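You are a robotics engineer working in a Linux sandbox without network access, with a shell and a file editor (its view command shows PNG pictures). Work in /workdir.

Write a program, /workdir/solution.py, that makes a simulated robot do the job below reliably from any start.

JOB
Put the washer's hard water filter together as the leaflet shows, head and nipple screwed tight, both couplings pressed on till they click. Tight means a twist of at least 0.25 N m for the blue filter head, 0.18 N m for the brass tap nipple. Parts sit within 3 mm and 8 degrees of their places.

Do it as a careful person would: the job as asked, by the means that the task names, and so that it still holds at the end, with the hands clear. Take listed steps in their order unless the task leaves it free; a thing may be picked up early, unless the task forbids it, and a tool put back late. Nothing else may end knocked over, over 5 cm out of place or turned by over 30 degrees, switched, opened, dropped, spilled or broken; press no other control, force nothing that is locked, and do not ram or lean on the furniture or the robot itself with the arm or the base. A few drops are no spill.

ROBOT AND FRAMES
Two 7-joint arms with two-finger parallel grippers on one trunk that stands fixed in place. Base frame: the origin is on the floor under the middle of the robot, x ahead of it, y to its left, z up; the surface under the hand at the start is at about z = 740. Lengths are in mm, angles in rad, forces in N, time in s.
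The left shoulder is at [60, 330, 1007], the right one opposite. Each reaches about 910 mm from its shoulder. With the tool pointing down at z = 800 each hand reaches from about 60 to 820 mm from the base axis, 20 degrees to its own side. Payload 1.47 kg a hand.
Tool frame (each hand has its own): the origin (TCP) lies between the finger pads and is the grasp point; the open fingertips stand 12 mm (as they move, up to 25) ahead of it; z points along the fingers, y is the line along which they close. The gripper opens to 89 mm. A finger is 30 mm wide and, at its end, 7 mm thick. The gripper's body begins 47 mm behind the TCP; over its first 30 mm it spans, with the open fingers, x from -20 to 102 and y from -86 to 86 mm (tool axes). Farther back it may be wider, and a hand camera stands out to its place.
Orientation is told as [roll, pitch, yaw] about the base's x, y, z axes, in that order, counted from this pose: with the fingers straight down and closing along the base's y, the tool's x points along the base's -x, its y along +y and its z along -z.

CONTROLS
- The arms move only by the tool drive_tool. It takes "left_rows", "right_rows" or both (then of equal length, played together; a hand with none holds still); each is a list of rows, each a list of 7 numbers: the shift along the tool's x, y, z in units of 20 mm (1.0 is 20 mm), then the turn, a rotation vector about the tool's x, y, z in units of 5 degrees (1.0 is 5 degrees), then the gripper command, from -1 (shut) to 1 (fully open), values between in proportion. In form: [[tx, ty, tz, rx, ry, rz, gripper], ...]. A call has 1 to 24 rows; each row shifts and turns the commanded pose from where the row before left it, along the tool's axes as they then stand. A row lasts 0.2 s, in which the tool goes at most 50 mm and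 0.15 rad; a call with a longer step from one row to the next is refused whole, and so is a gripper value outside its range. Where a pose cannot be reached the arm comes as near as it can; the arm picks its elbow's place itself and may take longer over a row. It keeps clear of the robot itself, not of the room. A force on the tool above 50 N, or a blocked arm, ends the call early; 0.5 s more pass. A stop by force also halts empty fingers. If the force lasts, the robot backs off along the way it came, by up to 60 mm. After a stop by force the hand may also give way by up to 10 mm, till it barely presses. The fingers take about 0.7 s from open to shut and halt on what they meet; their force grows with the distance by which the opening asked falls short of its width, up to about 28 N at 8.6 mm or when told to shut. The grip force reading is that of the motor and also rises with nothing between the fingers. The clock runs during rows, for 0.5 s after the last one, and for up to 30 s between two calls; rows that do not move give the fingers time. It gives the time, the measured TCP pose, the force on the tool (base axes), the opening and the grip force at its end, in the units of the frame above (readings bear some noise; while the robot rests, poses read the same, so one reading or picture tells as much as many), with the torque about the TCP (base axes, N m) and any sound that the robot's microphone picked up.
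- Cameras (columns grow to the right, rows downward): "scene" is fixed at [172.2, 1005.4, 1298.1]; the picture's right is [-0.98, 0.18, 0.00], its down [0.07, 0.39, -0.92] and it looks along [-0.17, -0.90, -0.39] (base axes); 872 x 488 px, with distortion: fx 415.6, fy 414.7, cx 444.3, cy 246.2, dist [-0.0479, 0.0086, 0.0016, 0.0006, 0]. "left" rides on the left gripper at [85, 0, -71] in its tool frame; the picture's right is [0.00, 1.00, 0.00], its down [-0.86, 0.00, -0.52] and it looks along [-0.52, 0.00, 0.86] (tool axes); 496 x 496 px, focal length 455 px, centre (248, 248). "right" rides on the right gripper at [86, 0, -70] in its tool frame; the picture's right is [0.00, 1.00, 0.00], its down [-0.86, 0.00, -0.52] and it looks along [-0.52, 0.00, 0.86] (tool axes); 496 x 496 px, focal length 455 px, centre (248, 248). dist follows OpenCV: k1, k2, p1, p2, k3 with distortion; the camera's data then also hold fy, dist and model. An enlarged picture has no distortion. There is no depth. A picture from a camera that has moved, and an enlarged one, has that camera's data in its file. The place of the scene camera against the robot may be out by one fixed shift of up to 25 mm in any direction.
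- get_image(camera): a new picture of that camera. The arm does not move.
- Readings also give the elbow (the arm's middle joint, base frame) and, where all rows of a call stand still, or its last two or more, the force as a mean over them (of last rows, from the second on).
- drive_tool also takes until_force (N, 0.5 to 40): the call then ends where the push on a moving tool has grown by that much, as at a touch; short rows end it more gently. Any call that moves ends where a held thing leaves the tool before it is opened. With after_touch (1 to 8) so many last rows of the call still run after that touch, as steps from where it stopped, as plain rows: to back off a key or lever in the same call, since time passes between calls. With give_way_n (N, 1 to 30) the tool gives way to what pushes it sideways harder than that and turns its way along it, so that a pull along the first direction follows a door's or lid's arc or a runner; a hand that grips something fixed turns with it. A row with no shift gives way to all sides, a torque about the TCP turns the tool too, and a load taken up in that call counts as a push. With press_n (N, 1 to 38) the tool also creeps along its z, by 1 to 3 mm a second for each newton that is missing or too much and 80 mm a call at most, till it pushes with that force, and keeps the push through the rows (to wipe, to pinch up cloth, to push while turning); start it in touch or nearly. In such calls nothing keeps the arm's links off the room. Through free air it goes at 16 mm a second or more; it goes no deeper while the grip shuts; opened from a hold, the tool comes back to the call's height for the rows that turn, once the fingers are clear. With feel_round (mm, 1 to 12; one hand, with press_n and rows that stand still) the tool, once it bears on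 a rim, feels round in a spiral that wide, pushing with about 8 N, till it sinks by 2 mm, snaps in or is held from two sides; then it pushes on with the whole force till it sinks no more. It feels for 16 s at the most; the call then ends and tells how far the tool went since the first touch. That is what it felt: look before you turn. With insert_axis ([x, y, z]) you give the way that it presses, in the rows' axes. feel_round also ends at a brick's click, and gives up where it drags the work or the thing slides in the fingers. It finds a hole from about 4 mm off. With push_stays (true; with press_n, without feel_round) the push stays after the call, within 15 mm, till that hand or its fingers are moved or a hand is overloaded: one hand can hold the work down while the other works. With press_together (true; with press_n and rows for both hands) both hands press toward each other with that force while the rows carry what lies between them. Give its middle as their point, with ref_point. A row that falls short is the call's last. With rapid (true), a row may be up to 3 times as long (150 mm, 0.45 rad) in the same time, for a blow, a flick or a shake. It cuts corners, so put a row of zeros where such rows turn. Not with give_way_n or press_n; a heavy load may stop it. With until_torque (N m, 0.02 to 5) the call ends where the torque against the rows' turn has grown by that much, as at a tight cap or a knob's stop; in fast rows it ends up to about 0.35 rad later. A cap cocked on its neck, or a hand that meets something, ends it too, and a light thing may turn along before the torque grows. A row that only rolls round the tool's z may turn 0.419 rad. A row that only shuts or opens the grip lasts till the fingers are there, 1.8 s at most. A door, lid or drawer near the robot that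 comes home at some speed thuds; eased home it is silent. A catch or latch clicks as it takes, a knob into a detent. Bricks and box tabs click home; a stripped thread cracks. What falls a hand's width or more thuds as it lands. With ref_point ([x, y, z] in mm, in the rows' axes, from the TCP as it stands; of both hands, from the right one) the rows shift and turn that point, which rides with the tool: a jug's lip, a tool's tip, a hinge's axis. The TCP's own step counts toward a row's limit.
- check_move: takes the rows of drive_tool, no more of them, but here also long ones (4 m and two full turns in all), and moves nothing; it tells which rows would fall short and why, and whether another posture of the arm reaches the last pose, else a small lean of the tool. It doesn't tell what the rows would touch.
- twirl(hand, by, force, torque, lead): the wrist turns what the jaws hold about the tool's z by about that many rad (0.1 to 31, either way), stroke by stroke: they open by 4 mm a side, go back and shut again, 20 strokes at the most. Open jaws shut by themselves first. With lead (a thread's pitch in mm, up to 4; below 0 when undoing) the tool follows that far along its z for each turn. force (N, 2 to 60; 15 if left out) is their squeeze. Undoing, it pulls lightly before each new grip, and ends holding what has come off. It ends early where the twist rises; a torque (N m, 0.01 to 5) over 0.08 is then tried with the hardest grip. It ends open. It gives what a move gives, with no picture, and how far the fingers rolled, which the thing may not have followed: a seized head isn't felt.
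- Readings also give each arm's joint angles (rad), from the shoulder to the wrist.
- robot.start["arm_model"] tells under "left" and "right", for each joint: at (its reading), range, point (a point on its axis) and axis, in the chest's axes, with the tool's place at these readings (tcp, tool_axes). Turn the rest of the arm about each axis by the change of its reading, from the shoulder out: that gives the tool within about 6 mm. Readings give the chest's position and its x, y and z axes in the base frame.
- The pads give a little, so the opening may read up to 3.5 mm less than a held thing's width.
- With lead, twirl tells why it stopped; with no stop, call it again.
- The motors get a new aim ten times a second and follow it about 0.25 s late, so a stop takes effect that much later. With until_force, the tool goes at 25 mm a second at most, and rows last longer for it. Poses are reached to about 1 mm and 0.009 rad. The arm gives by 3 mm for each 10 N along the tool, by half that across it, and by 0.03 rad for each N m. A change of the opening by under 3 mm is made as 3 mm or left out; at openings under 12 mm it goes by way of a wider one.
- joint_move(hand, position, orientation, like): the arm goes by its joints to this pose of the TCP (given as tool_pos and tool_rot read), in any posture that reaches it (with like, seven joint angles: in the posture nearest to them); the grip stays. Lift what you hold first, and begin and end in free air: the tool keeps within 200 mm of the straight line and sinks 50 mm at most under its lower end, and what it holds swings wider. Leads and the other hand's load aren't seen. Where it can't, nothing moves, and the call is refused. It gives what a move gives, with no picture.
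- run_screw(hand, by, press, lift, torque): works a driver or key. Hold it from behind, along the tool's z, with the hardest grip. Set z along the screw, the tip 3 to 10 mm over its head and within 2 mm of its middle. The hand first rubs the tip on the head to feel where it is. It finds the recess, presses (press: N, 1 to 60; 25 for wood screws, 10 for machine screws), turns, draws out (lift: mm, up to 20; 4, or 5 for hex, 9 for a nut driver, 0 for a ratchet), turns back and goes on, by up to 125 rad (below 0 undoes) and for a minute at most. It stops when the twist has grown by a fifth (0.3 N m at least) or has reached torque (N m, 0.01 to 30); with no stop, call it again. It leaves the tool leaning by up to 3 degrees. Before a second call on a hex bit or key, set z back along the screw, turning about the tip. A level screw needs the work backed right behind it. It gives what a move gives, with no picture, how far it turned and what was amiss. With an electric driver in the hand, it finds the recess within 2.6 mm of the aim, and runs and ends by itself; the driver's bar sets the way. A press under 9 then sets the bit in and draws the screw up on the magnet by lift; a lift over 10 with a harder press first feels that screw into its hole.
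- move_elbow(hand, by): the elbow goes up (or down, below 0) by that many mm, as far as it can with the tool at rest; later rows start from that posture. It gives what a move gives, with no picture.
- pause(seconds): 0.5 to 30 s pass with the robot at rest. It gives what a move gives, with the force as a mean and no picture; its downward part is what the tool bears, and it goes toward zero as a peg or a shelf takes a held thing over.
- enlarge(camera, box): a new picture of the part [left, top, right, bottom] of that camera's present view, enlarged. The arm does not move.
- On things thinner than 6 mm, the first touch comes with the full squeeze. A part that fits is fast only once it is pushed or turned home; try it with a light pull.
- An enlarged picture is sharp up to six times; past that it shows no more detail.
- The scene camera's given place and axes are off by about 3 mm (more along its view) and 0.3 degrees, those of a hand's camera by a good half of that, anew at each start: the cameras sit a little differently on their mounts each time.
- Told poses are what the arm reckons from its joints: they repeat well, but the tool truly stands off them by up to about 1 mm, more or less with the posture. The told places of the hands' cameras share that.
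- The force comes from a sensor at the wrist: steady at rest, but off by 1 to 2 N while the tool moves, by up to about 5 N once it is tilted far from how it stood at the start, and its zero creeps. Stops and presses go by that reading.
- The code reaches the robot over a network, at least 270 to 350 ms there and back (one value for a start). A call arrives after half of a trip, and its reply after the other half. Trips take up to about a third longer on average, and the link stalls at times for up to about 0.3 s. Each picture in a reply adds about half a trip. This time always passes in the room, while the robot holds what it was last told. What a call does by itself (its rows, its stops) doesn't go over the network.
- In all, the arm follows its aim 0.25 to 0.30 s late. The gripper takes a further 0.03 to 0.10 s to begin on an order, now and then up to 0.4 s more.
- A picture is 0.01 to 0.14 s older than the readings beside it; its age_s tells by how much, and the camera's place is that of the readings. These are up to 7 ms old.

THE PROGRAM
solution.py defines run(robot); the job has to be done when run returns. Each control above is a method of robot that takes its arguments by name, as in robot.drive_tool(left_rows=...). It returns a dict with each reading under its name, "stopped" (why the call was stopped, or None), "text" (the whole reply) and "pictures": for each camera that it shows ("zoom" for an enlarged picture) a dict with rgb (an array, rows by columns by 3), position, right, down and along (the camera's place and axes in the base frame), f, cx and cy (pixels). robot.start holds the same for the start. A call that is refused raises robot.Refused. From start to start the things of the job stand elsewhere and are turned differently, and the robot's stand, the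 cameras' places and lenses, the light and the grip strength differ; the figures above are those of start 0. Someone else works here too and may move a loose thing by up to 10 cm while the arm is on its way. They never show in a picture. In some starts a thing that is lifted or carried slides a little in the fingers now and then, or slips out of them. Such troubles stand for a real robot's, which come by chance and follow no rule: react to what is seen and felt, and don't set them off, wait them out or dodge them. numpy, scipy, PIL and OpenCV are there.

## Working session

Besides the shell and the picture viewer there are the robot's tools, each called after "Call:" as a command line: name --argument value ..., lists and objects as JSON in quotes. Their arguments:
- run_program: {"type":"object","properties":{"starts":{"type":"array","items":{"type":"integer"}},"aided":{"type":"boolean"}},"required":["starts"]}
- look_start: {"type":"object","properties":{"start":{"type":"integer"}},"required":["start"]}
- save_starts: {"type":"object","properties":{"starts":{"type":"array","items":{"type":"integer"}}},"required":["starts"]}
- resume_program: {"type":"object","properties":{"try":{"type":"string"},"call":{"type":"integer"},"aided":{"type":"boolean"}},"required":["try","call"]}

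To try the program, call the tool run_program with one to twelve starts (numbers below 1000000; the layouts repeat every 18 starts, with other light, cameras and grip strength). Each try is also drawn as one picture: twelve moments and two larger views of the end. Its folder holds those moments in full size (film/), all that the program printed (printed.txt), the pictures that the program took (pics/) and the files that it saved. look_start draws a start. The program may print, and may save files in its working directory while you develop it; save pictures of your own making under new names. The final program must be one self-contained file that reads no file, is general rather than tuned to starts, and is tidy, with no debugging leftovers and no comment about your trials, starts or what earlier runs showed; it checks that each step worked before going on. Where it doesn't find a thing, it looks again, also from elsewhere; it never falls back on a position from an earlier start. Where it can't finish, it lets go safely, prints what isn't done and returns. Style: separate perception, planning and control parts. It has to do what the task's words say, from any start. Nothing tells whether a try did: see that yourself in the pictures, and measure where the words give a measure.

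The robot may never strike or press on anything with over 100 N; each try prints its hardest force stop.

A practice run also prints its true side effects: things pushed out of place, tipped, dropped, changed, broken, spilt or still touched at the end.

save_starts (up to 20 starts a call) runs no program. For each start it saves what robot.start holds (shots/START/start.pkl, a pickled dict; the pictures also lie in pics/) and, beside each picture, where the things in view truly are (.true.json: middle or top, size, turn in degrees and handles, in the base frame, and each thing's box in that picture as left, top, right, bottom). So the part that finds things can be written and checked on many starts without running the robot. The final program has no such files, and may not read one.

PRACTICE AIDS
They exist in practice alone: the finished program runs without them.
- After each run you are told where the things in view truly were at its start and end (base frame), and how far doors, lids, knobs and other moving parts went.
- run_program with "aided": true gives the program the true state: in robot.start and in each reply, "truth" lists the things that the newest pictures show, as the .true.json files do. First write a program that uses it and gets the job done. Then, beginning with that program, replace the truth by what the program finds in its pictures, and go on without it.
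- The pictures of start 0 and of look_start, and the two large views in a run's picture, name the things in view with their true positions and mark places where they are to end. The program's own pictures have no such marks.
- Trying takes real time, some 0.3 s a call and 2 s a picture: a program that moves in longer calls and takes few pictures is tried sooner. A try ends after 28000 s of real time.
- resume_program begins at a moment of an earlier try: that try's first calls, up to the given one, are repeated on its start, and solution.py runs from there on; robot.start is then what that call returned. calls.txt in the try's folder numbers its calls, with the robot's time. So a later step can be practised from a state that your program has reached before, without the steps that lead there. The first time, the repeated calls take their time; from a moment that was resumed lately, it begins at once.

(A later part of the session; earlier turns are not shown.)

Call:
run_program --starts '[360,361,362,363,364,365,366,367,368,369,370,371]'

```text
start 360: the program ran to its end; ended at 1028 s after 458 calls; force stops 0; side effects: none; picture: runs/066_start360/film.png
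truly, at the start (base frame, mm): clear filter bowl middle [519.0, -184.0, 791.0], turned 158.0 degrees; steel strainer middle [378.0, -144.0, 746.0], turned 96.0 degrees; white pleated cartridge middle [436.0, -304.0, 758.0], turned -18.0 degrees; green divider middle [726.0, 39.0, 746.0], turned 151.0 degrees; orange descaler cartridge middle [394.0, 40.0, 753.0], turned -152.0 degrees; black sealing ring middle [543.0, -73.0, 755.0], turned -83.0 degrees; red screen washer middle [549.0, -495.0, 747.0], turned 160.0 degrees; blue filter head middle [634.0, -202.0, 755.0], turned -14.0 degrees; brass tap nipple middle [356.0, -380.0, 754.0], turned 145.0 degrees; yellow hose coupling middle [373.0, -299.0, 752.0], turned -140.0 degrees; grey hose coupling middle [439.0, -394.0, 752.0], turned -134.0 degrees; wooden ring rest middle [543.0, -73.0, 746.0], turned -83.0 degrees
truly, at the end (base frame, mm): clear filter bowl middle [508.0, 73.0, 791.0], turned 72.0 degrees; steel strainer middle [502.0, 53.0, 758.0], turned 119.0 degrees; white pleated cartridge middle [502.0, 54.0, 782.0], turned -16.0 degrees; green divider middle [502.0, 54.0, 806.0], turned 147.0 degrees; orange descaler cartridge middle [502.0, 54.0, 825.0], turned -158.0 degrees; black sealing ring middle [502.0, 53.0, 828.0], turned -108.0 degrees; blue filter head middle [502.0, 54.0, 846.0], turned -24.0 degrees; brass tap nipple middle [502.0, 54.0, 872.0], turned -102.0 degrees; grey hose coupling middle [519.0, 107.0, 775.0], turned -67.0 degrees
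Trying again: the sealing ring sat askew.
The filter is put together.

start 361: the program ran to its end; ended at 1010 s after 449 calls; force stops 0; side effects: none; picture: runs/066_start361/film.png
truly, at the start (base frame, mm): clear filter bowl middle [410.0, -29.0, 791.0], turned 119.0 degrees; steel strainer middle [657.0, -140.0, 746.0], turned -144.0 degrees; white pleated cartridge middle [466.0, 210.0, 758.0], turned -83.0 degrees; green divider middle [405.0, -309.0, 746.0], turned -61.0 degrees; orange descaler cartridge middle [448.0, 105.0, 753.0], turned 14.0 degrees; black sealing ring middle [554.0, 54.0, 755.0], turned -90.0 degrees; red screen washer middle [561.0, -92.0, 747.0], turned -81.0 degrees; blue filter head middle [521.0, -156.0, 755.0], turned -173.0 degrees; brass tap nipple middle [390.0, -167.0, 754.0], turned -122.0 degrees; yellow hose coupling middle [489.0, -326.0, 752.0], turned -106.0 degrees; grey hose coupling middle [615.0, -241.0, 752.0], turned -144.0 degrees; wooden ring rest middle [554.0, 54.0, 746.0], turned -90.0 degrees; white guide roller middle [590.0, 420.0, 748.0], turned -90.0 degrees
truly, at the end (base frame, mm): clear filter bowl middle [438.0, -19.0, 791.0], turned 74.0 degrees; steel strainer middle [433.0, -38.0, 758.0], turned -158.0 degrees; white pleated cartridge middle [433.0, -38.0, 782.0], turned -98.0 degrees; green divider middle [433.0, -38.0, 806.0], turned -63.0 degrees; orange descaler cartridge middle [433.0, -38.0, 825.0], turned 15.0 degrees; black sealing ring middle [433.0, -39.0, 828.0], turned -88.0 degrees; red screen washer middle [432.0, -37.0, 857.0], turned -92.0 degrees; blue filter head middle [433.0, -38.0, 846.0], turned 180.0 degrees; brass tap nipple middle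 [433.0, -38.0, 872.0], turned 12.0 degrees; grey hose coupling middle [448.0, 16.0, 775.0], turned -180.0 degrees
The filter is put together.

start 362: the program ran to its end; ended at 846 s after 379 calls; force stops 0; side effects: none; picture: runs/066_start362/film.png
truly, at the start (base frame, mm): clear filter bowl middle [487.0, -245.0, 791.0], turned -97.0 degrees; steel strainer middle [621.0, -31.0, 746.0], turned 12.0 degrees; white pleated cartridge middle [395.0, 6.0, 758.0], turned 134.0 degrees; green divider middle [518.0, 36.0, 746.0], turned 99.0 degrees; orange descaler cartridge middle [634.0, 185.0, 753.0], turned 106.0 degrees; black sealing ring middle [610.0, 77.0, 755.0], turned -82.0 degrees; red screen washer middle [549.0, -69.0, 747.0], turned -42.0 degrees; blue filter head middle [678.0, -250.0, 755.0], turned -15.0 degrees; brass tap nipple middle [679.0, -73.0, 754.0], turned 85.0 degrees; yellow hose coupling middle [501.0, -346.0, 752.0], turned 24.0 degrees; grey hose coupling middle [394.0, -89.0, 752.0], turned 152.0 degrees; wooden ring rest middle [610.0, 77.0, 746.0], turned -82.0 degrees
truly, at the end (base frame, mm): clear filter bowl middle [447.0, 135.0, 791.0], turned 76.0 degrees; steel strainer middle [442.0, 115.0, 758.0], turned 43.0 degrees; white pleated cartridge middle [443.0, 116.0, 782.0], turned -180.0 degrees; green divider middle [443.0, 116.0, 806.0], turned 105.0 degrees; orange descaler cartridge middle [443.0, 116.0, 825.0], turned 104.0 degrees; black sealing ring middle [442.0, 115.0, 828.0], turned -74.0 degrees; red screen washer middle [443.0, 116.0, 857.0], turned -49.0 degrees; brass tap nipple middle [442.0, 115.0, 872.0], turned -133.0 degrees; grey hose coupling middle [456.0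, 170.0, 775.0], turned 150.0 degrees
Trying again: the screen washer has slipped.
The filter is put together.

start 363: the program ran to its end; ended at 1203 s after 569 calls; force stops 0; side effects: none; picture: runs/066_start363/film.png
truly, at the start (base frame, mm): clear filter bowl middle [427.0, -189.0, 791.0], turned 178.0 degrees; steel strainer middle [597.0, -159.0, 746.0], turned -6.0 degrees; white pleated cartridge middle [421.0, 139.0, 758.0], turned 92.0 degrees; green divider middle [458.0, 62.0, 746.0], turned -132.0 degrees; orange descaler cartridge middle [541.0, 236.0, 753.0], turned -10.0 degrees; black sealing ring middle [571.0, 31.0, 755.0], turned -74.0 degrees; red screen washer middle [475.0, -271.0, 747.0], turned -19.0 degrees; blue filter head middle [404.0, -81.0, 755.0], turned -97.0 degrees; brass tap nipple middle [616.0, -211.0, 754.0], turned 177.0 degrees; yellow hose coupling middle [438.0, -383.0, 752.0], turned 170.0 degrees; grey hose coupling middle [586.0, -359.0, 752.0], turned -152.0 degrees; wooden ring rest middle [571.0, 31.0, 746.0], turned -74.0 degrees; leaflet middle [825.0, -19.0, 873.0], turned -70.0 degrees
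truly, at the end (base frame, mm): clear filter bowl middle [415.0, -144.0, 791.0], turned 55.0 degrees; steel strainer middle [403.0, -161.0, 758.0], turned -38.0 degrees; white pleated cartridge middle [403.0, -161.0, 782.0], turned 67.0 degrees; green divider middle [403.0, -161.0, 806.0], turned -149.0 degrees; orange descaler cartridge middle [403.0, -161.0, 825.0], turned -33.0 degrees; black sealing ring middle [403.0, -161.0, 828.0], turned -92.0 degrees; blue filter head middle [403.0, -160.0, 846.0], turned -127.0 degrees; brass tap nipple middle [403.0, -160.0, 872.0], turned 19.0 degrees; yellow hose coupling middle [403.0, -160.0, 898.0], turned 70.0 degrees; grey hose coupling middle [435.0, -114.0, 775.0], turned 161.0 degrees
Trying again: the fingers missed the filter bowl.
Trying again: the filter bowl is not where it was.
Trying again: the tap nipple does not go into its seat.
Trying again: the tap nipple is not on its seat.
The filter is put together.

start 364: the program ran to its end; ended at 965 s after 436 calls; force stops 0; side effects: none; picture: runs/066_start364/film.png
truly, at the start (base frame, mm): clear filter bowl middle [603.0, -294.0, 791.0], turned -89.0 degrees; steel strainer middle [609.0, -168.0, 746.0], turned 10.0 degrees; white pleated cartridge middle [487.0, -291.0, 758.0], turned -59.0 degrees; green divider middle [670.0, -219.0, 746.0], turned -1.0 degrees; orange descaler cartridge middle [504.0, -207.0, 753.0], turned 176.0 degrees; black sealing ring middle [652.0, -2.0, 755.0], turned -69.0 degrees; red screen washer middle [693.0, -492.0, 747.0], turned 164.0 degrees; blue filter head middle [510.0, -437.0, 755.0], turned 42.0 degrees; brass tap nipple middle [755.0, -292.0, 754.0], turned -52.0 degrees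; yellow hose coupling middle [476.0, -42.0, 752.0], turned 95.0 degrees; grey hose coupling middle [517.0, -141.0, 752.0], turned -164.0 degrees; wooden ring rest middle [652.0, -2.0, 746.0], turned -69.0 degrees
truly, at the end (base frame, mm): clear filter bowl middle [528.0, 77.0, 791.0], turned 71.0 degrees; steel strainer middle [522.0, 58.0, 758.0], turned 0.0 degrees; white pleated cartridge middle [522.0, 58.0, 782.0], turned -66.0 degrees; green divider middle [522.0, 58.0, 806.0], turned -22.0 degrees; orange descaler cartridge middle [522.0, 58.0, 825.0], turned 174.0 degrees; black sealing ring middle [522.0, 58.0, 828.0], turned -67.0 degrees; blue filter head middle [522.0, 58.0, 846.0], turned 20.0 degrees; brass tap nipple middle [522.0, 58.0, 872.0], turned -49.0 degrees; yellow hose coupling middle [522.0, 58.0, 898.0], turned 76.0 degrees; grey hose coupling middle [539.0, 111.0, 775.0], turned -137.0 degrees
Trying again: the filter bowl is not where it was.
The filter is put together.

start 365: the program ran to its end; ended at 2565 s after 1180 calls; force stops 1, the hardest at 50 N; side effects: none; picture: runs/066_start365/film.png
truly, at the start (base frame, mm): clear filter bowl middle [700.0, -211.0, 791.0], turned -115.0 degrees; steel strainer middle [650.0, 156.0, 746.0], turned -124.0 degrees; white pleated cartridge middle [703.0, 90.0, 758.0], turned 7.0 degrees; green divider middle [539.0, -118.0, 746.0], turned -80.0 degrees; orange descaler cartridge middle [646.0, 245.0, 753.0], turned -144.0 degrees; black sealing ring middle [754.0, -6.0, 755.0], turned -72.0 degrees; red screen washer middle [563.0, -385.0, 747.0], turned 87.0 degrees; blue filter head middle [615.0, -41.0, 755.0], turned 134.0 degrees; brass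 tap nipple middle [500.0, -218.0, 754.0], turned 157.0 degrees; yellow hose coupling middle [605.0, -133.0, 752.0], turned -81.0 degrees; grey hose coupling middle [603.0, -428.0, 752.0], turned -145.0 degrees; wooden ring rest middle [754.0, -6.0, 746.0], turned -72.0 degrees
truly, at the end (base frame, mm): clear filter bowl middle [544.0, 79.0, 791.0], turned 72.0 degrees; steel strainer middle [538.0, 60.0, 758.0], turned -146.0 degrees; white pleated cartridge middle [538.0, 60.0, 782.0], turned 8.0 degrees; green divider middle [538.0, 60.0, 806.0], turned -82.0 degrees; black sealing ring middle [539.0, 60.0, 828.0], turned -73.0 degrees; blue filter head middle [538.0, 60.0, 846.0], turned 113.0 degrees; brass tap nipple middle [538.0, 60.0, 872.0], turned 97.0 degrees; yellow hose coupling middle [538.0, 60.0, 898.0], turned 133.0 degrees; grey hose coupling middle [580.0, -358.0, 763.0], turned -75.0 degrees
Trying again: the orange cartridge has slipped.
Trying again: the grey coupling has slipped.
Trying again: the grey coupling met something where it was to stand.
Trying again: the grey coupling does not stay upright.
Trying again: the grey coupling has slipped.
Trying again: the grey coupling does not stay upright.
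Trying again: the grey coupling has slipped.
Trying again: the grey coupling does not stay upright.
Trying again: the grey coupling does not stay upright.
Trying again: the grey coupling does not stay upright.
Trying again: the grey coupling does not stay upright.
Trying again: the grey coupling does not stay upright.
Trying again: stopped (right hand): the force on the tool passed its limit at 50 N (the readings are from after the stop); the commanded pose is now the measured one.
While clearing up: the grey coupling has slipped.
Giving up: too many tries.
While clearing up: the grey coupling has slipped.
Not fitted: grey coupling.

start 366: the program ran to its end; ended at 860 s after 381 calls; force stops 0; side effects: none; picture: runs/066_start366/film.png
truly, at the start (base frame, mm): clear filter bowl middle [630.0, -109.0, 791.0], turned -92.0 degrees; steel strainer middle [452.0, -100.0, 746.0], turned 119.0 degrees; white pleated cartridge middle [676.0, -233.0, 758.0], turned -46.0 degrees; green divider middle [581.0, 12.0, 746.0], turned -169.0 degrees; orange descaler cartridge middle [466.0, -175.0, 753.0], turned -162.0 degrees; black sealing ring middle [700.0, 13.0, 755.0], turned -91.0 degrees; red screen washer middle [508.0, -76.0, 747.0], turned -164.0 degrees; blue filter head middle [661.0, -382.0, 755.0], turned -74.0 degrees; brass tap nipple middle [543.0, -197.0, 754.0], turned -12.0 degrees; yellow hose coupling middle [708.0, -163.0, 752.0], turned 178.0 degrees; grey hose coupling middle [454.0, -358.0, 752.0], turned 86.0 degrees; wooden ring rest middle [700.0, 13.0, 746.0], turned -91.0 degrees
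truly, at the end (base frame, mm): clear filter bowl middle [485.0, 80.0, 791.0], turned 74.0 degrees; steel strainer middle [480.0, 60.0, 758.0], turned 118.0 degrees; white pleated cartridge middle [479.0, 60.0, 782.0], turned -44.0 degrees; green divider middle [479.0, 60.0, 806.0], turned -175.0 degrees; orange descaler cartridge middle [479.0, 61.0, 825.0], turned -132.0 degrees; black sealing ring middle [480.0, 61.0, 828.0], turned -97.0 degrees; red screen washer middle [479.0, 60.0, 857.0], turned -172.0 degrees; blue filter head middle [479.0, 61.0, 846.0], turned -85.0 degrees; yellow hose coupling middle [479.0, 61.0, 898.0], turned 75.0 degrees; grey hose coupling middle [495.0, 115.0, 775.0], turned 165.0 degrees
The filter is put together.

start 367: the program ran to its end; ended at 936 s after 420 calls; force stops 0; side effects: none; picture: runs/066_start367/film.png
truly, at the start (base frame, mm): clear filter bowl middle [551.0, -101.0, 791.0], turned 41.0 degrees; steel strainer middle [428.0, -184.0, 746.0], turned 60.0 degrees; white pleated cartridge middle [589.0, 191.0, 758.0], turned -177.0 degrees; green divider middle [382.0, 59.0, 746.0], turned -66.0 degrees; orange descaler cartridge middle [669.0, -173.0, 753.0], turned 135.0 degrees; black sealing ring middle [717.0, 7.0, 755.0], turned -120.0 degrees; red screen washer middle [373.0, -126.0, 747.0], turned 120.0 degrees; blue filter head middle [537.0, 30.0, 755.0], turned 124.0 degrees; brass tap nipple middle [748.0, -89.0, 754.0], turned 107.0 degrees; yellow hose coupling middle [558.0, -245.0, 752.0], turned 148.0 degrees; grey hose coupling middle [549.0, -403.0, 752.0], turned 104.0 degrees; wooden ring rest middle [717.0, 7.0, 746.0], turned -120.0 degrees
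truly, at the end (base frame, mm): clear filter bowl middle [446.0, -20.0, 791.0], turned 72.0 degrees; steel strainer middle [440.0, -39.0, 758.0], turned 59.0 degrees; white pleated cartridge middle [439.0, -39.0, 782.0], turned 178.0 degrees; green divider middle [440.0, -39.0, 806.0], turned -61.0 degrees; orange descaler cartridge middle [440.0, -39.0, 825.0], turned 131.0 degrees; black sealing ring middle [439.0, -39.0, 828.0], turned -120.0 degrees; blue filter head middle [440.0, -39.0, 846.0], turned 109.0 degrees; yellow hose coupling middle [440.0, -39.0, 898.0], turned 71.0 degrees; grey hose coupling middle [457.0, 14.0, 775.0], turned 148.0 degrees
Trying again: the fingers missed the white cartridge.
Trying again: the white cartridge is not where it was.
The filter is put together.

start 368: the program ran to its end; ended at 901 s after 397 calls; force stops 0; side effects: none; picture: runs/066_start368/film.png
truly, at the start (base frame, mm): clear filter bowl middle [521.0, -107.0, 791.0], turned -37.0 degrees; steel strainer middle [558.0, 8.0, 746.0], turned 129.0 degrees; white pleated cartridge middle [495.0, 92.0, 758.0], turned 153.0 degrees; green divider middle [734.0, -261.0, 746.0], turned -144.0 degrees; orange descaler cartridge middle [668.0, -148.0, 753.0], turned 153.0 degrees; black sealing ring middle [622.0, 102.0, 755.0], turned -98.0 degrees; red screen washer middle [744.0, -356.0, 747.0], turned -15.0 degrees; blue filter head middle [631.0, -274.0, 755.0], turned 87.0 degrees; brass tap nipple middle [756.0, -174.0, 754.0], turned -119.0 degrees; yellow hose coupling middle [738.0, -93.0, 752.0], turned 1.0 degrees; grey hose coupling middle [506.0, -295.0, 752.0], turned -115.0 degrees; wooden ring rest middle [622.0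, 102.0, 746.0], turned -98.0 degrees
truly, at the end (base frame, mm): clear filter bowl middle [510.0, -101.0, 791.0], turned 73.0 degrees; steel strainer middle [504.0, -120.0, 758.0], turned 145.0 degrees; white pleated cartridge middle [504.0, -120.0, 782.0], turned 153.0 degrees; green divider middle [504.0, -120.0, 806.0], turned -147.0 degrees; orange descaler cartridge middle [504.0, -120.0, 825.0], turned 149.0 degrees; black sealing ring middle [504.0, -120.0, 828.0], turned -119.0 degrees; blue filter head middle [504.0, -120.0, 846.0], turned 79.0 degrees; brass tap nipple middle [504.0, -120.0, 872.0], turned 75.0 degrees; yellow hose coupling middle [504.0, -120.0, 898.0], turned 135.0 degrees; grey hose coupling middle [520.0, -67.0, 775.0], turned -177.0 degrees
The filter is put together.

start 369: the program ran to its end; ended at 846 s after 373 calls; force stops 0; side effects: none; picture: runs/066_start369/film.png
truly, at the start (base frame, mm): clear filter bowl middle [474.0, -361.0, 791.0], turned 57.0 degrees; steel strainer middle [448.0, 104.0, 746.0], turned 106.0 degrees; white pleated cartridge middle [400.0, -25.0, 758.0], turned 108.0 degrees; green divider middle [521.0, -232.0, 746.0], turned -121.0 degrees; orange descaler cartridge middle [585.0, 201.0, 753.0], turned -41.0 degrees; black sealing ring middle [607.0, 67.0, 755.0], turned -74.0 degrees; red screen washer middle [454.0, 17.0, 747.0], turned -67.0 degrees; blue filter head middle [615.0, -146.0, 755.0], turned 11.0 degrees; brass tap nipple middle [543.0, -75.0, 754.0], turned 125.0 degrees; yellow hose coupling middle [407.0, -156.0, 752.0], turned 172.0 degrees; grey hose coupling middle [527.0, -170.0, 752.0], turned -109.0 degrees; wooden ring rest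 middle [607.0, 67.0, 746.0], turned -74.0 degrees; leaflet middle [792.0, 27.0, 873.0], turned -90.0 degrees; white guide roller middle [590.0, 420.0, 748.0], turned -90.0 degrees
truly, at the end (base frame, mm): clear filter bowl middle [388.0, 198.0, 791.0], turned 77.0 degrees; steel strainer middle [383.0, 179.0, 758.0], turned 105.0 degrees; white pleated cartridge middle [384.0, 179.0, 782.0], turned 113.0 degrees; green divider middle [384.0, 179.0, 806.0], turned -119.0 degrees; orange descaler cartridge middle [384.0, 179.0, 825.0], turned -37.0 degrees; black sealing ring middle [384.0, 179.0, 828.0], turned -72.0 degrees; red screen washer middle [384.0, 179.0, 857.0], turned -62.0 degrees; blue filter head middle [384.0, 179.0, 846.0], turned -3.0 degrees; brass tap nipple middle [384.0, 179.0, 872.0], turned 79.0 degrees; yellow hose coupling middle [384.0, 179.0, 898.0], turned 107.0 degrees; grey hose coupling middle [397.0, 233.0, 775.0], turned 122.0 degrees
The filter is put together.

start 370: the program ran to its end; ended at 924 s after 413 calls; force stops 0; side effects: none; picture: runs/066_start370/film.png
truly, at the start (base frame, mm): clear filter bowl middle [637.0, 179.0, 791.0], turned 166.0 degrees; steel strainer middle [435.0, 157.0, 746.0], turned -30.0 degrees; white pleated cartridge middle [535.0, -108.0, 758.0], turned 129.0 degrees; green divider middle [412.0, -24.0, 746.0], turned 111.0 degrees; orange descaler cartridge middle [494.0, -12.0, 753.0], turned 57.0 degrees; black sealing ring middle [635.0, -16.0, 755.0], turned -104.0 degrees; red screen washer middle [463.0, 73.0, 747.0], turned -126.0 degrees; blue filter head middle [623.0, -174.0, 755.0], turned -144.0 degrees; brass tap nipple middle [459.0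, -262.0, 754.0], turned 17.0 degrees; yellow hose coupling middle [588.0, -357.0, 752.0], turned -156.0 degrees; grey hose coupling middle [575.0, -436.0, 752.0], turned -104.0 degrees; wooden ring rest middle [635.0, -16.0, 746.0], turned -104.0 degrees; white guide roller middle [640.0, 420.0, 748.0], turned -90.0 degrees
truly, at the end (base frame, mm): clear filter bowl middle [448.0, -141.0, 791.0], turned 75.0 degrees; steel strainer middle [443.0, -161.0, 758.0], turned -30.0 degrees; white pleated cartridge middle [443.0, -160.0, 782.0], turned 131.0 degrees; green divider middle [443.0, -161.0, 806.0], turned 105.0 degrees; orange descaler cartridge middle [443.0, -161.0, 825.0], turned 61.0 degrees; black sealing ring middle [443.0, -161.0, 828.0], turned -100.0 degrees; red screen washer middle [443.0, -160.0, 857.0], turned -127.0 degrees; blue filter head middle [443.0, -161.0, 846.0], turned -158.0 degrees; brass tap nipple middle [443.0, -161.0, 872.0], turned 70.0 degrees; yellow hose coupling middle [443.0, -161.0, 898.0], turned 105.0 degrees; grey hose coupling middle [457.0, -107.0, 775.0], turned 90.0 degrees
The filter is put together.

start 371: the program ran to its end; ended at 962 s after 413 calls; force stops 0; side effects: none; picture: runs/066_start371/film.png
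truly, at the start (base frame, mm): clear filter bowl middle [349.0, -226.0, 791.0], turned 73.0 degrees; white pleated cartridge middle [553.0, -189.0, 758.0], turned 146.0 degrees; green divider middle [369.0, -92.0, 746.0], turned -137.0 degrees; orange descaler cartridge middle [469.0, -84.0, 753.0], turned -89.0 degrees; black sealing ring middle [569.0, -9.0, 755.0], turned -90.0 degrees; red screen washer middle [353.0, -395.0, 747.0], turned -34.0 degrees; blue filter head middle [555.0, -413.0, 755.0], turned -121.0 degrees; brass tap nipple middle [412.0, -336.0, 754.0], turned 72.0 degrees; yellow hose coupling middle [436.0, -194.0, 752.0], turned 163.0 degrees; grey hose coupling middle [282.0, -346.0, 752.0], turned 144.0 degrees; wooden ring rest middle [569.0, -9.0, 746.0], turned -90.0 degrees
truly, at the end (base frame, mm): clear filter bowl middle [429.0, 54.0, 791.0], turned 76.0 degrees; steel strainer middle [425.0, 34.0, 758.0], turned -94.0 degrees; white pleated cartridge middle [425.0, 34.0, 782.0], turned 146.0 degrees; green divider middle [425.0, 34.0, 806.0], turned -138.0 degrees; orange descaler cartridge middle [424.0, 35.0, 825.0], turned -87.0 degrees; black sealing ring middle [425.0, 34.0, 828.0], turned -86.0 degrees; grey hose coupling middle [438.0, 89.0, 775.0], turned 122.0 degrees; white guide roller middle [540.0, 420.0, 748.0], turned -90.0 degrees
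Trying again: the fingers missed the filter bowl.
Trying again: the filter bowl is not where it was.
The filter is put together.
```

```bash
cd /workdir && cp solution.py bak/solution_clean_f.py && (test -d bak/src_066 || cp -r src bak/src_066); ls runs | tail -14; ls runs/066_start365; cat runs/066_start365/printed.txt; wc -l solution.py
```

```text
065_start358
065_start359
066_start360
066_start361
066_start362
066_start363
066_start364
066_start365
066_start366
066_start367
066_start368
066_start369
066_start370
066_start371
calls.txt
film
film.png
pics
printed.txt
solution.py
Trying again: the orange cartridge has slipped.
Trying again: the grey coupling has slipped.
Trying again: the grey coupling met something where it was to stand.
Trying again: the grey coupling does not stay upright.
Trying again: the grey coupling has slipped.
Trying again: the grey coupling does not stay upright.
Trying again: the grey coupling has slipped.
Trying again: the grey coupling does not stay upright.
Trying again: the grey coupling does not stay upright.
Trying again: the grey coupling does not stay upright.
Trying again: the grey coupling does not stay upright.
Trying again: the grey coupling does not stay upright.
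Trying again: stopped (right hand): the force on the tool passed its limit at 50 N (the readings are from after the stop); the commanded pose is now the measured one.
While clearing up: the grey coupling has slipped.
Giving up: too many tries.
While clearing up: the grey coupling has slipped.
Not fitted: grey coupling.
2556 solution.py
```

View /workdir/runs/066_start365/film.png

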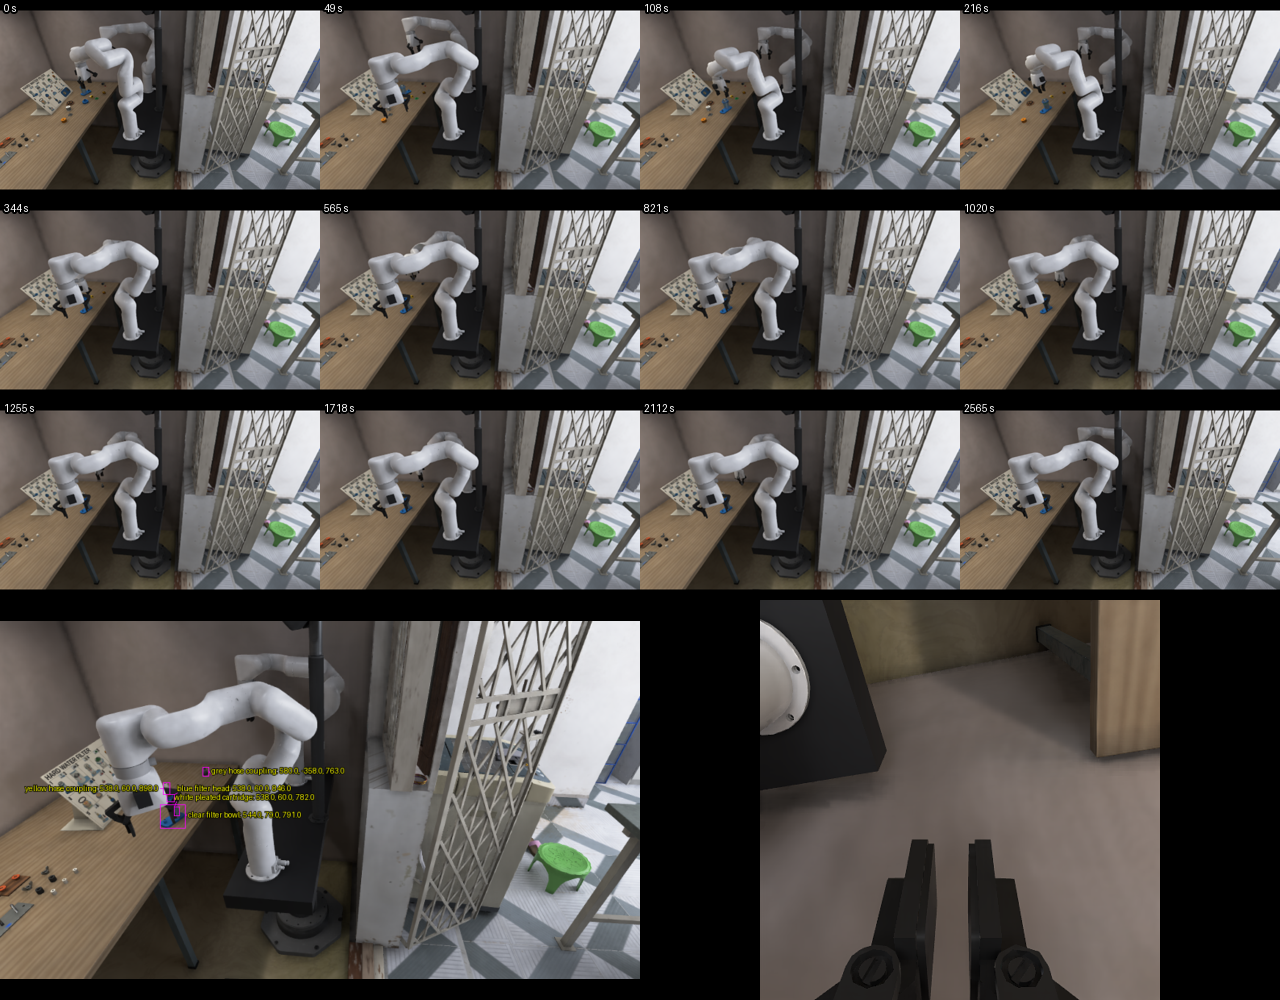

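```bash
cd /workdir && ls runs/066_start365/pics | grep png | wc -l; ls runs/066_start365/pics | grep png | tr '\n' ' '; echo; wc -l runs/066_start365/calls.txt; head -5 runs/066_start365/calls.txt; ls src; wc -l src/*
```

```text
245
000_left.png 000_right.png 000_scene.png 005_left.png 006_zoom.png 007_zoom.png 008_zoom.png 010_zoom.png 011_zoom.png 012_zoom.png 013_zoom.png 014_zoom.png 016_zoom.png 021_right.png 022_zoom.png 023_zoom.png 025_zoom.png 026_zoom.png 027_zoom.png 031_right.png 032_zoom.png 033_zoom.png 036_right.png 040_zoom.png 056_zoom.png 057_zoom.png 059_zoom.png 062_zoom.png 064_zoom.png 068_zoom.png 070_zoom.png 072_zoom.png 075_zoom.png 077_zoom.png 081_zoom.png 089_zoom.png 090_zoom.png 1003_zoom.png 1009_zoom.png 1014_zoom.png 1020_zoom.png 1025_zoom.png 1031_zoom.png 1037_zoom.png 103_zoom.png 1043_zoom.png 1048_zoom.png 104_zoom.png 1057_zoom.png 1062_zoom.png 1068_zoom.png 1073_zoom.png 1079_zoom.png 107_zoom.png 1084_zoom.png 1091_zoom.png 1096_zoom.png 1102_zoom.png 1107_zoom.png 1113_zoom.png 1118_zoom.png 1124_zoom.png 1129_zoom.png 1135_zoom.png 1140_zoom.png 1150_zoom.png 1155_zoom.png 115_zoom.png 1161_zoom.png 1166_zoom.png 116_zoom.png 1172_zoom.png 1177_zoom.png 1183_zoom.png 1188_zoom.png 1194_zoom.png 1199_zoom.png 1206_zoom.png 1211_zoom.png 1217_zoom.png 1222_zoom.png 1228_zoom.png 1233_zoom.png 1242_zoom.png 1247_zoom.png 128_zoom.png 129_zoom.png 132_zoom.png 139_zoom.png 140_zoom.png 152_zoom.png 153_zoom.png 156_zoom.png 167_left.png 168_zoom.png 171_zoom.png 178_zoom.png 179_zoom.png 190_zoom.png 191_zoom.png 196_zoom.png 202_zoom.png 203_zoom.png 213_zoom.png 214_zoom.png 219_zoom.png 226_zoom.png 227_zoom.png 237_zoom.png 238_zoom.png 243_zoom.png 249_zoom.png 268_zoom.png 269_zoom.png 273_zoom.png 280_zoom.png 281_zoom.png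 292_zoom.png 293_zoom.png 296_zoom.png 301_zoom.png 318_zoom.png 324_zoom.png 325_zoom.png 335_zoom.png 336_zoom.png 340_zoom.png 346_zoom.png 366_zoom.png 367_zoom.png 371_zoom.png 376_zoom.png 386_zoom.png 392_zoom.png 393_zoom.png 406_zoom.png 407_zoom.png 411_zoom.png 416_zoom.png 423_right.png 424_zoom.png 428_zoom.png 434_zoom.png 443_zoom.png 445_zoom.png 450_zoom.png 459_zoom.png 464_zoom.png 470_zoom.png 475_zoom.png 482_zoom.png 487_zoom.png 493_zoom.png 498_zoom.png 504_zoom.png 510_zoom.png 516_zoom.png 521_zoom.png 530_zoom.png 536_zoom.png 542_zoom.png 547_zoom.png 553_zoom.png 558_zoom.png 565_zoom.png 570_zoom.png 576_zoom.png 581_zoom.png 587_zoom.png 593_zoom.png 599_zoom.png 604_zoom.png 610_zoom.png 615_zoom.png 623_right.png 624_zoom.png 628_left.png 632_right.png 633_zoom.png 636_zoom.png 641_zoom.png 647_zoom.png 653_zoom.png 659_zoom.png 664_zoom.png 670_zoom.png 675_zoom.png 681_zoom.png 686_zoom.png 693_zoom.png 698_zoom.png 704_zoom.png 709_zoom.png 715_zoom.png 720_zoom.png 730_zoom.png 735_zoom.png 741_zoom.png 746_zoom.png 752_zoom.png 757_zoom.png 765_right.png 766_zoom.png 770_left.png 774_right.png 775_zoom.png 778_zoom.png 783_zoom.png 789_zoom.png 794_zoom.png 801_zoom.png 806_zoom.png 812_zoom.png 817_zoom.png 823_zoom.png 828_zoom.png 834_zoom.png 839_zoom.png 846_zoom.png 851_zoom.png 857_zoom.png 862_zoom.png 871_zoom.png 876_zoom.png 882_zoom.png 887_zoom.png 894_zoom.png 899_zoom.png 905_zoom.png 910_zoom.png 916_zoom.png 921_zoom.png 927_zoom.png 932_zoom.png 939_zoom.png 944_zoom.png 950_zoom.png 955_zoom.png 964_zoom.png 969_zoom.png 975_zoom.png 980_zoom.png 987_zoom.png 992_zoom.png 998_zoom.png 
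1174 runs/066_start365/calls.txt
1 2.4 s joint_move
2 3.6 s joint_move
3 5.6 s joint_move
4 5.9 s get_image
5 9.3 s enlarge
0_head.py
1_parts.py
2_perception.py
3_planning.py
4_control.py
5_job.py
   130 src/0_head.py
   300 src/1_parts.py
   562 src/2_perception.py
   697 src/3_planning.py
   692 src/4_control.py
   175 src/5_job.py
  2556 total
```

```bash
cd /workdir && python3 - <<'E'
from PIL import Image, ImageDraw
import glob,os
d='runs/066_start365/pics'
fs=sorted(glob.glob(d+'/*.png'),key=lambda f:int(os.path.basename(f).split('_')[0]))
fs=[f for f in fs if 420<=int(os.path.basename(f).split('_')[0])<=665][:42]
W=220
im=Image.new('RGB',(W*7,W*6))
for i,f in enumerate(fs):
    p=Image.open(f).convert('RGB').resize((W,W))
    ImageDraw.Draw(p).text((3,3),os.path.basename(f),fill=(255,255,0))
    im.paste(p,((i%7)*W,(i//7)*W))
im.save('/tmp/m365.png')
E
grep -n "def " src/4_control.py src/5_job.py | head -80
```

```text
src/4_control.py:24:    def __init__(self, robot):
src/4_control.py:27:    def call(self, control, **arguments):
src/4_control.py:41:    def __init__(self, link, side):
src/4_control.py:51:    def _read(self, name):
src/4_control.py:55:    def pose(self):
src/4_control.py:59:    def opening(self):
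src/4_control.py:63:    def joints(self):
src/4_control.py:67:    def load_height(self):
src/4_control.py:70:    def view(self, focus, radius=None, past_load=True):
src/4_control.py:84:    def weigh(self):
src/4_control.py:90:    def slack(self):
src/4_control.py:94:    def _check_load(self):
src/4_control.py:98:    def follow(self, poses, **guards):
src/4_control.py:115:    def line(start, goal, step):
src/4_control.py:121:    def slide(self, goal, step=20.0):
src/4_control.py:127:    def withdraw(self):
src/4_control.py:130:    def feel(self, goal, slow=10.0, force=TOUCH):
src/4_control.py:138:    def trim(self, goal):
src/4_control.py:147:    def swing(self, goal, angles):
src/4_control.py:156:    def twirl(self, twist, pitch):
src/4_control.py:162:    def open_to(self, width):
src/4_control.py:167:    def close_on(self, width):
src/4_control.py:172:    def let_go(self, width):
src/4_control.py:180:    def __init__(self, planner):
src/4_control.py:183:    def _follow(self, hand, route):
src/4_control.py:194:    def _go(self, hand, goal):
src/4_control.py:204:    def park(self, hand):
src/4_control.py:207:    def travel(self, hand, goal):
src/4_control.py:224:    def __init__(self, world, mover):
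src/4_control.py:229:    def _take_up(self, hands, target, distance, slope, heading):
src/4_control.py:237:    def _view_from(self, target, distance, slope, heading):
src/4_control.py:241:    def _recognise(self, hand, view, wanted, known=(), fallen=False):
src/4_control.py:250:        def vacant(place):
src/4_control.py:270:    def survey(self):
src/4_control.py:282:    def search(self, part):
src/4_control.py:305:    def locate(self, part):
src/4_control.py:310:    def confirm(self, hand, part, leeway=STEADY):
src/4_control.py:321:    def sight_landmark(self, hand, part=None):
src/4_control.py:334:    def sight_load(self, hand):
src/4_control.py:344:    def calibrate(self, hand):
src/4_control.py:362:    def _nearest_hand(self, point):
src/4_control.py:365:    def peer_in(self, step):
src/4_control.py:370:    def _peer_in(self, step, swivel):
src/4_control.py:385:    def inspect(self, step):
src/4_control.py:405:    def __init__(self, world, mover, scout):
src/4_control.py:409:    def _close_in(self, hand, pose, width, part):
src/4_control.py:417:    def _grope(self, hand, pose, part):
src/4_control.py:428:    def _adjusted(grasp, believed, seen):
src/4_control.py:439:    def take(self, grasp):
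src/4_control.py:464:    def set_down(self, hand, goal, leeway=np.inf):
src/4_control.py:477:    def move(self, grasp, goals_for):
src/4_control.py:486:    def _line_up(self, hand, step):
src/4_control.py:501:    def _lift_off(hand, unladen, height):
src/4_control.py:511:    def _push(step, tries):
src/4_control.py:517:    def _lower_in(self, hand, step):
src/4_control.py:530:    def _hook_on(self, hand, step):
src/4_control.py:537:        def hooked(tilt, out, up):
src/4_control.py:546:    def _press_home(self, hand, step):
src/4_control.py:562:    def _leave(hand):
src/4_control.py:566:    def seat(self, hand, step):
src/4_control.py:579:    def _take_on_seat(self, grasp):
src/4_control.py:588:    def press_again(self, step, seen):
src/4_control.py:594:    def take_off(self, step, seen):
src/4_control.py:605:    def _reach_down(self, height, opening, along=np.zeros(3)):
src/4_control.py:617:    def tamp(self, step):
src/4_control.py:621:    def smooth_down(self, step, ring):
src/4_control.py:625:    def steady_bowl(self):
src/4_control.py:636:    def free_bowl(self):
src/4_control.py:641:    def screw(self, step):
src/4_control.py:645:        def grip_point(height):
src/4_control.py:667:    def make_safe(self):
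src/4_control.py:686:    def unload(self):
src/5_job.py:12:    def __init__(self, robot):
src/5_job.py:22:    def persist(self, action, *arguments):
src/5_job.py:37:    def tidy(action, *arguments):
src/5_job.py:43:    def station_bowl(self):
src/5_job.py:53:    def make_room(self, part):
src/5_job.py:63:    def find(self, step):
src/5_job.py:74:    def prepare(self, thing):
src/5_job.py:85:    def fetch(self, step):
```

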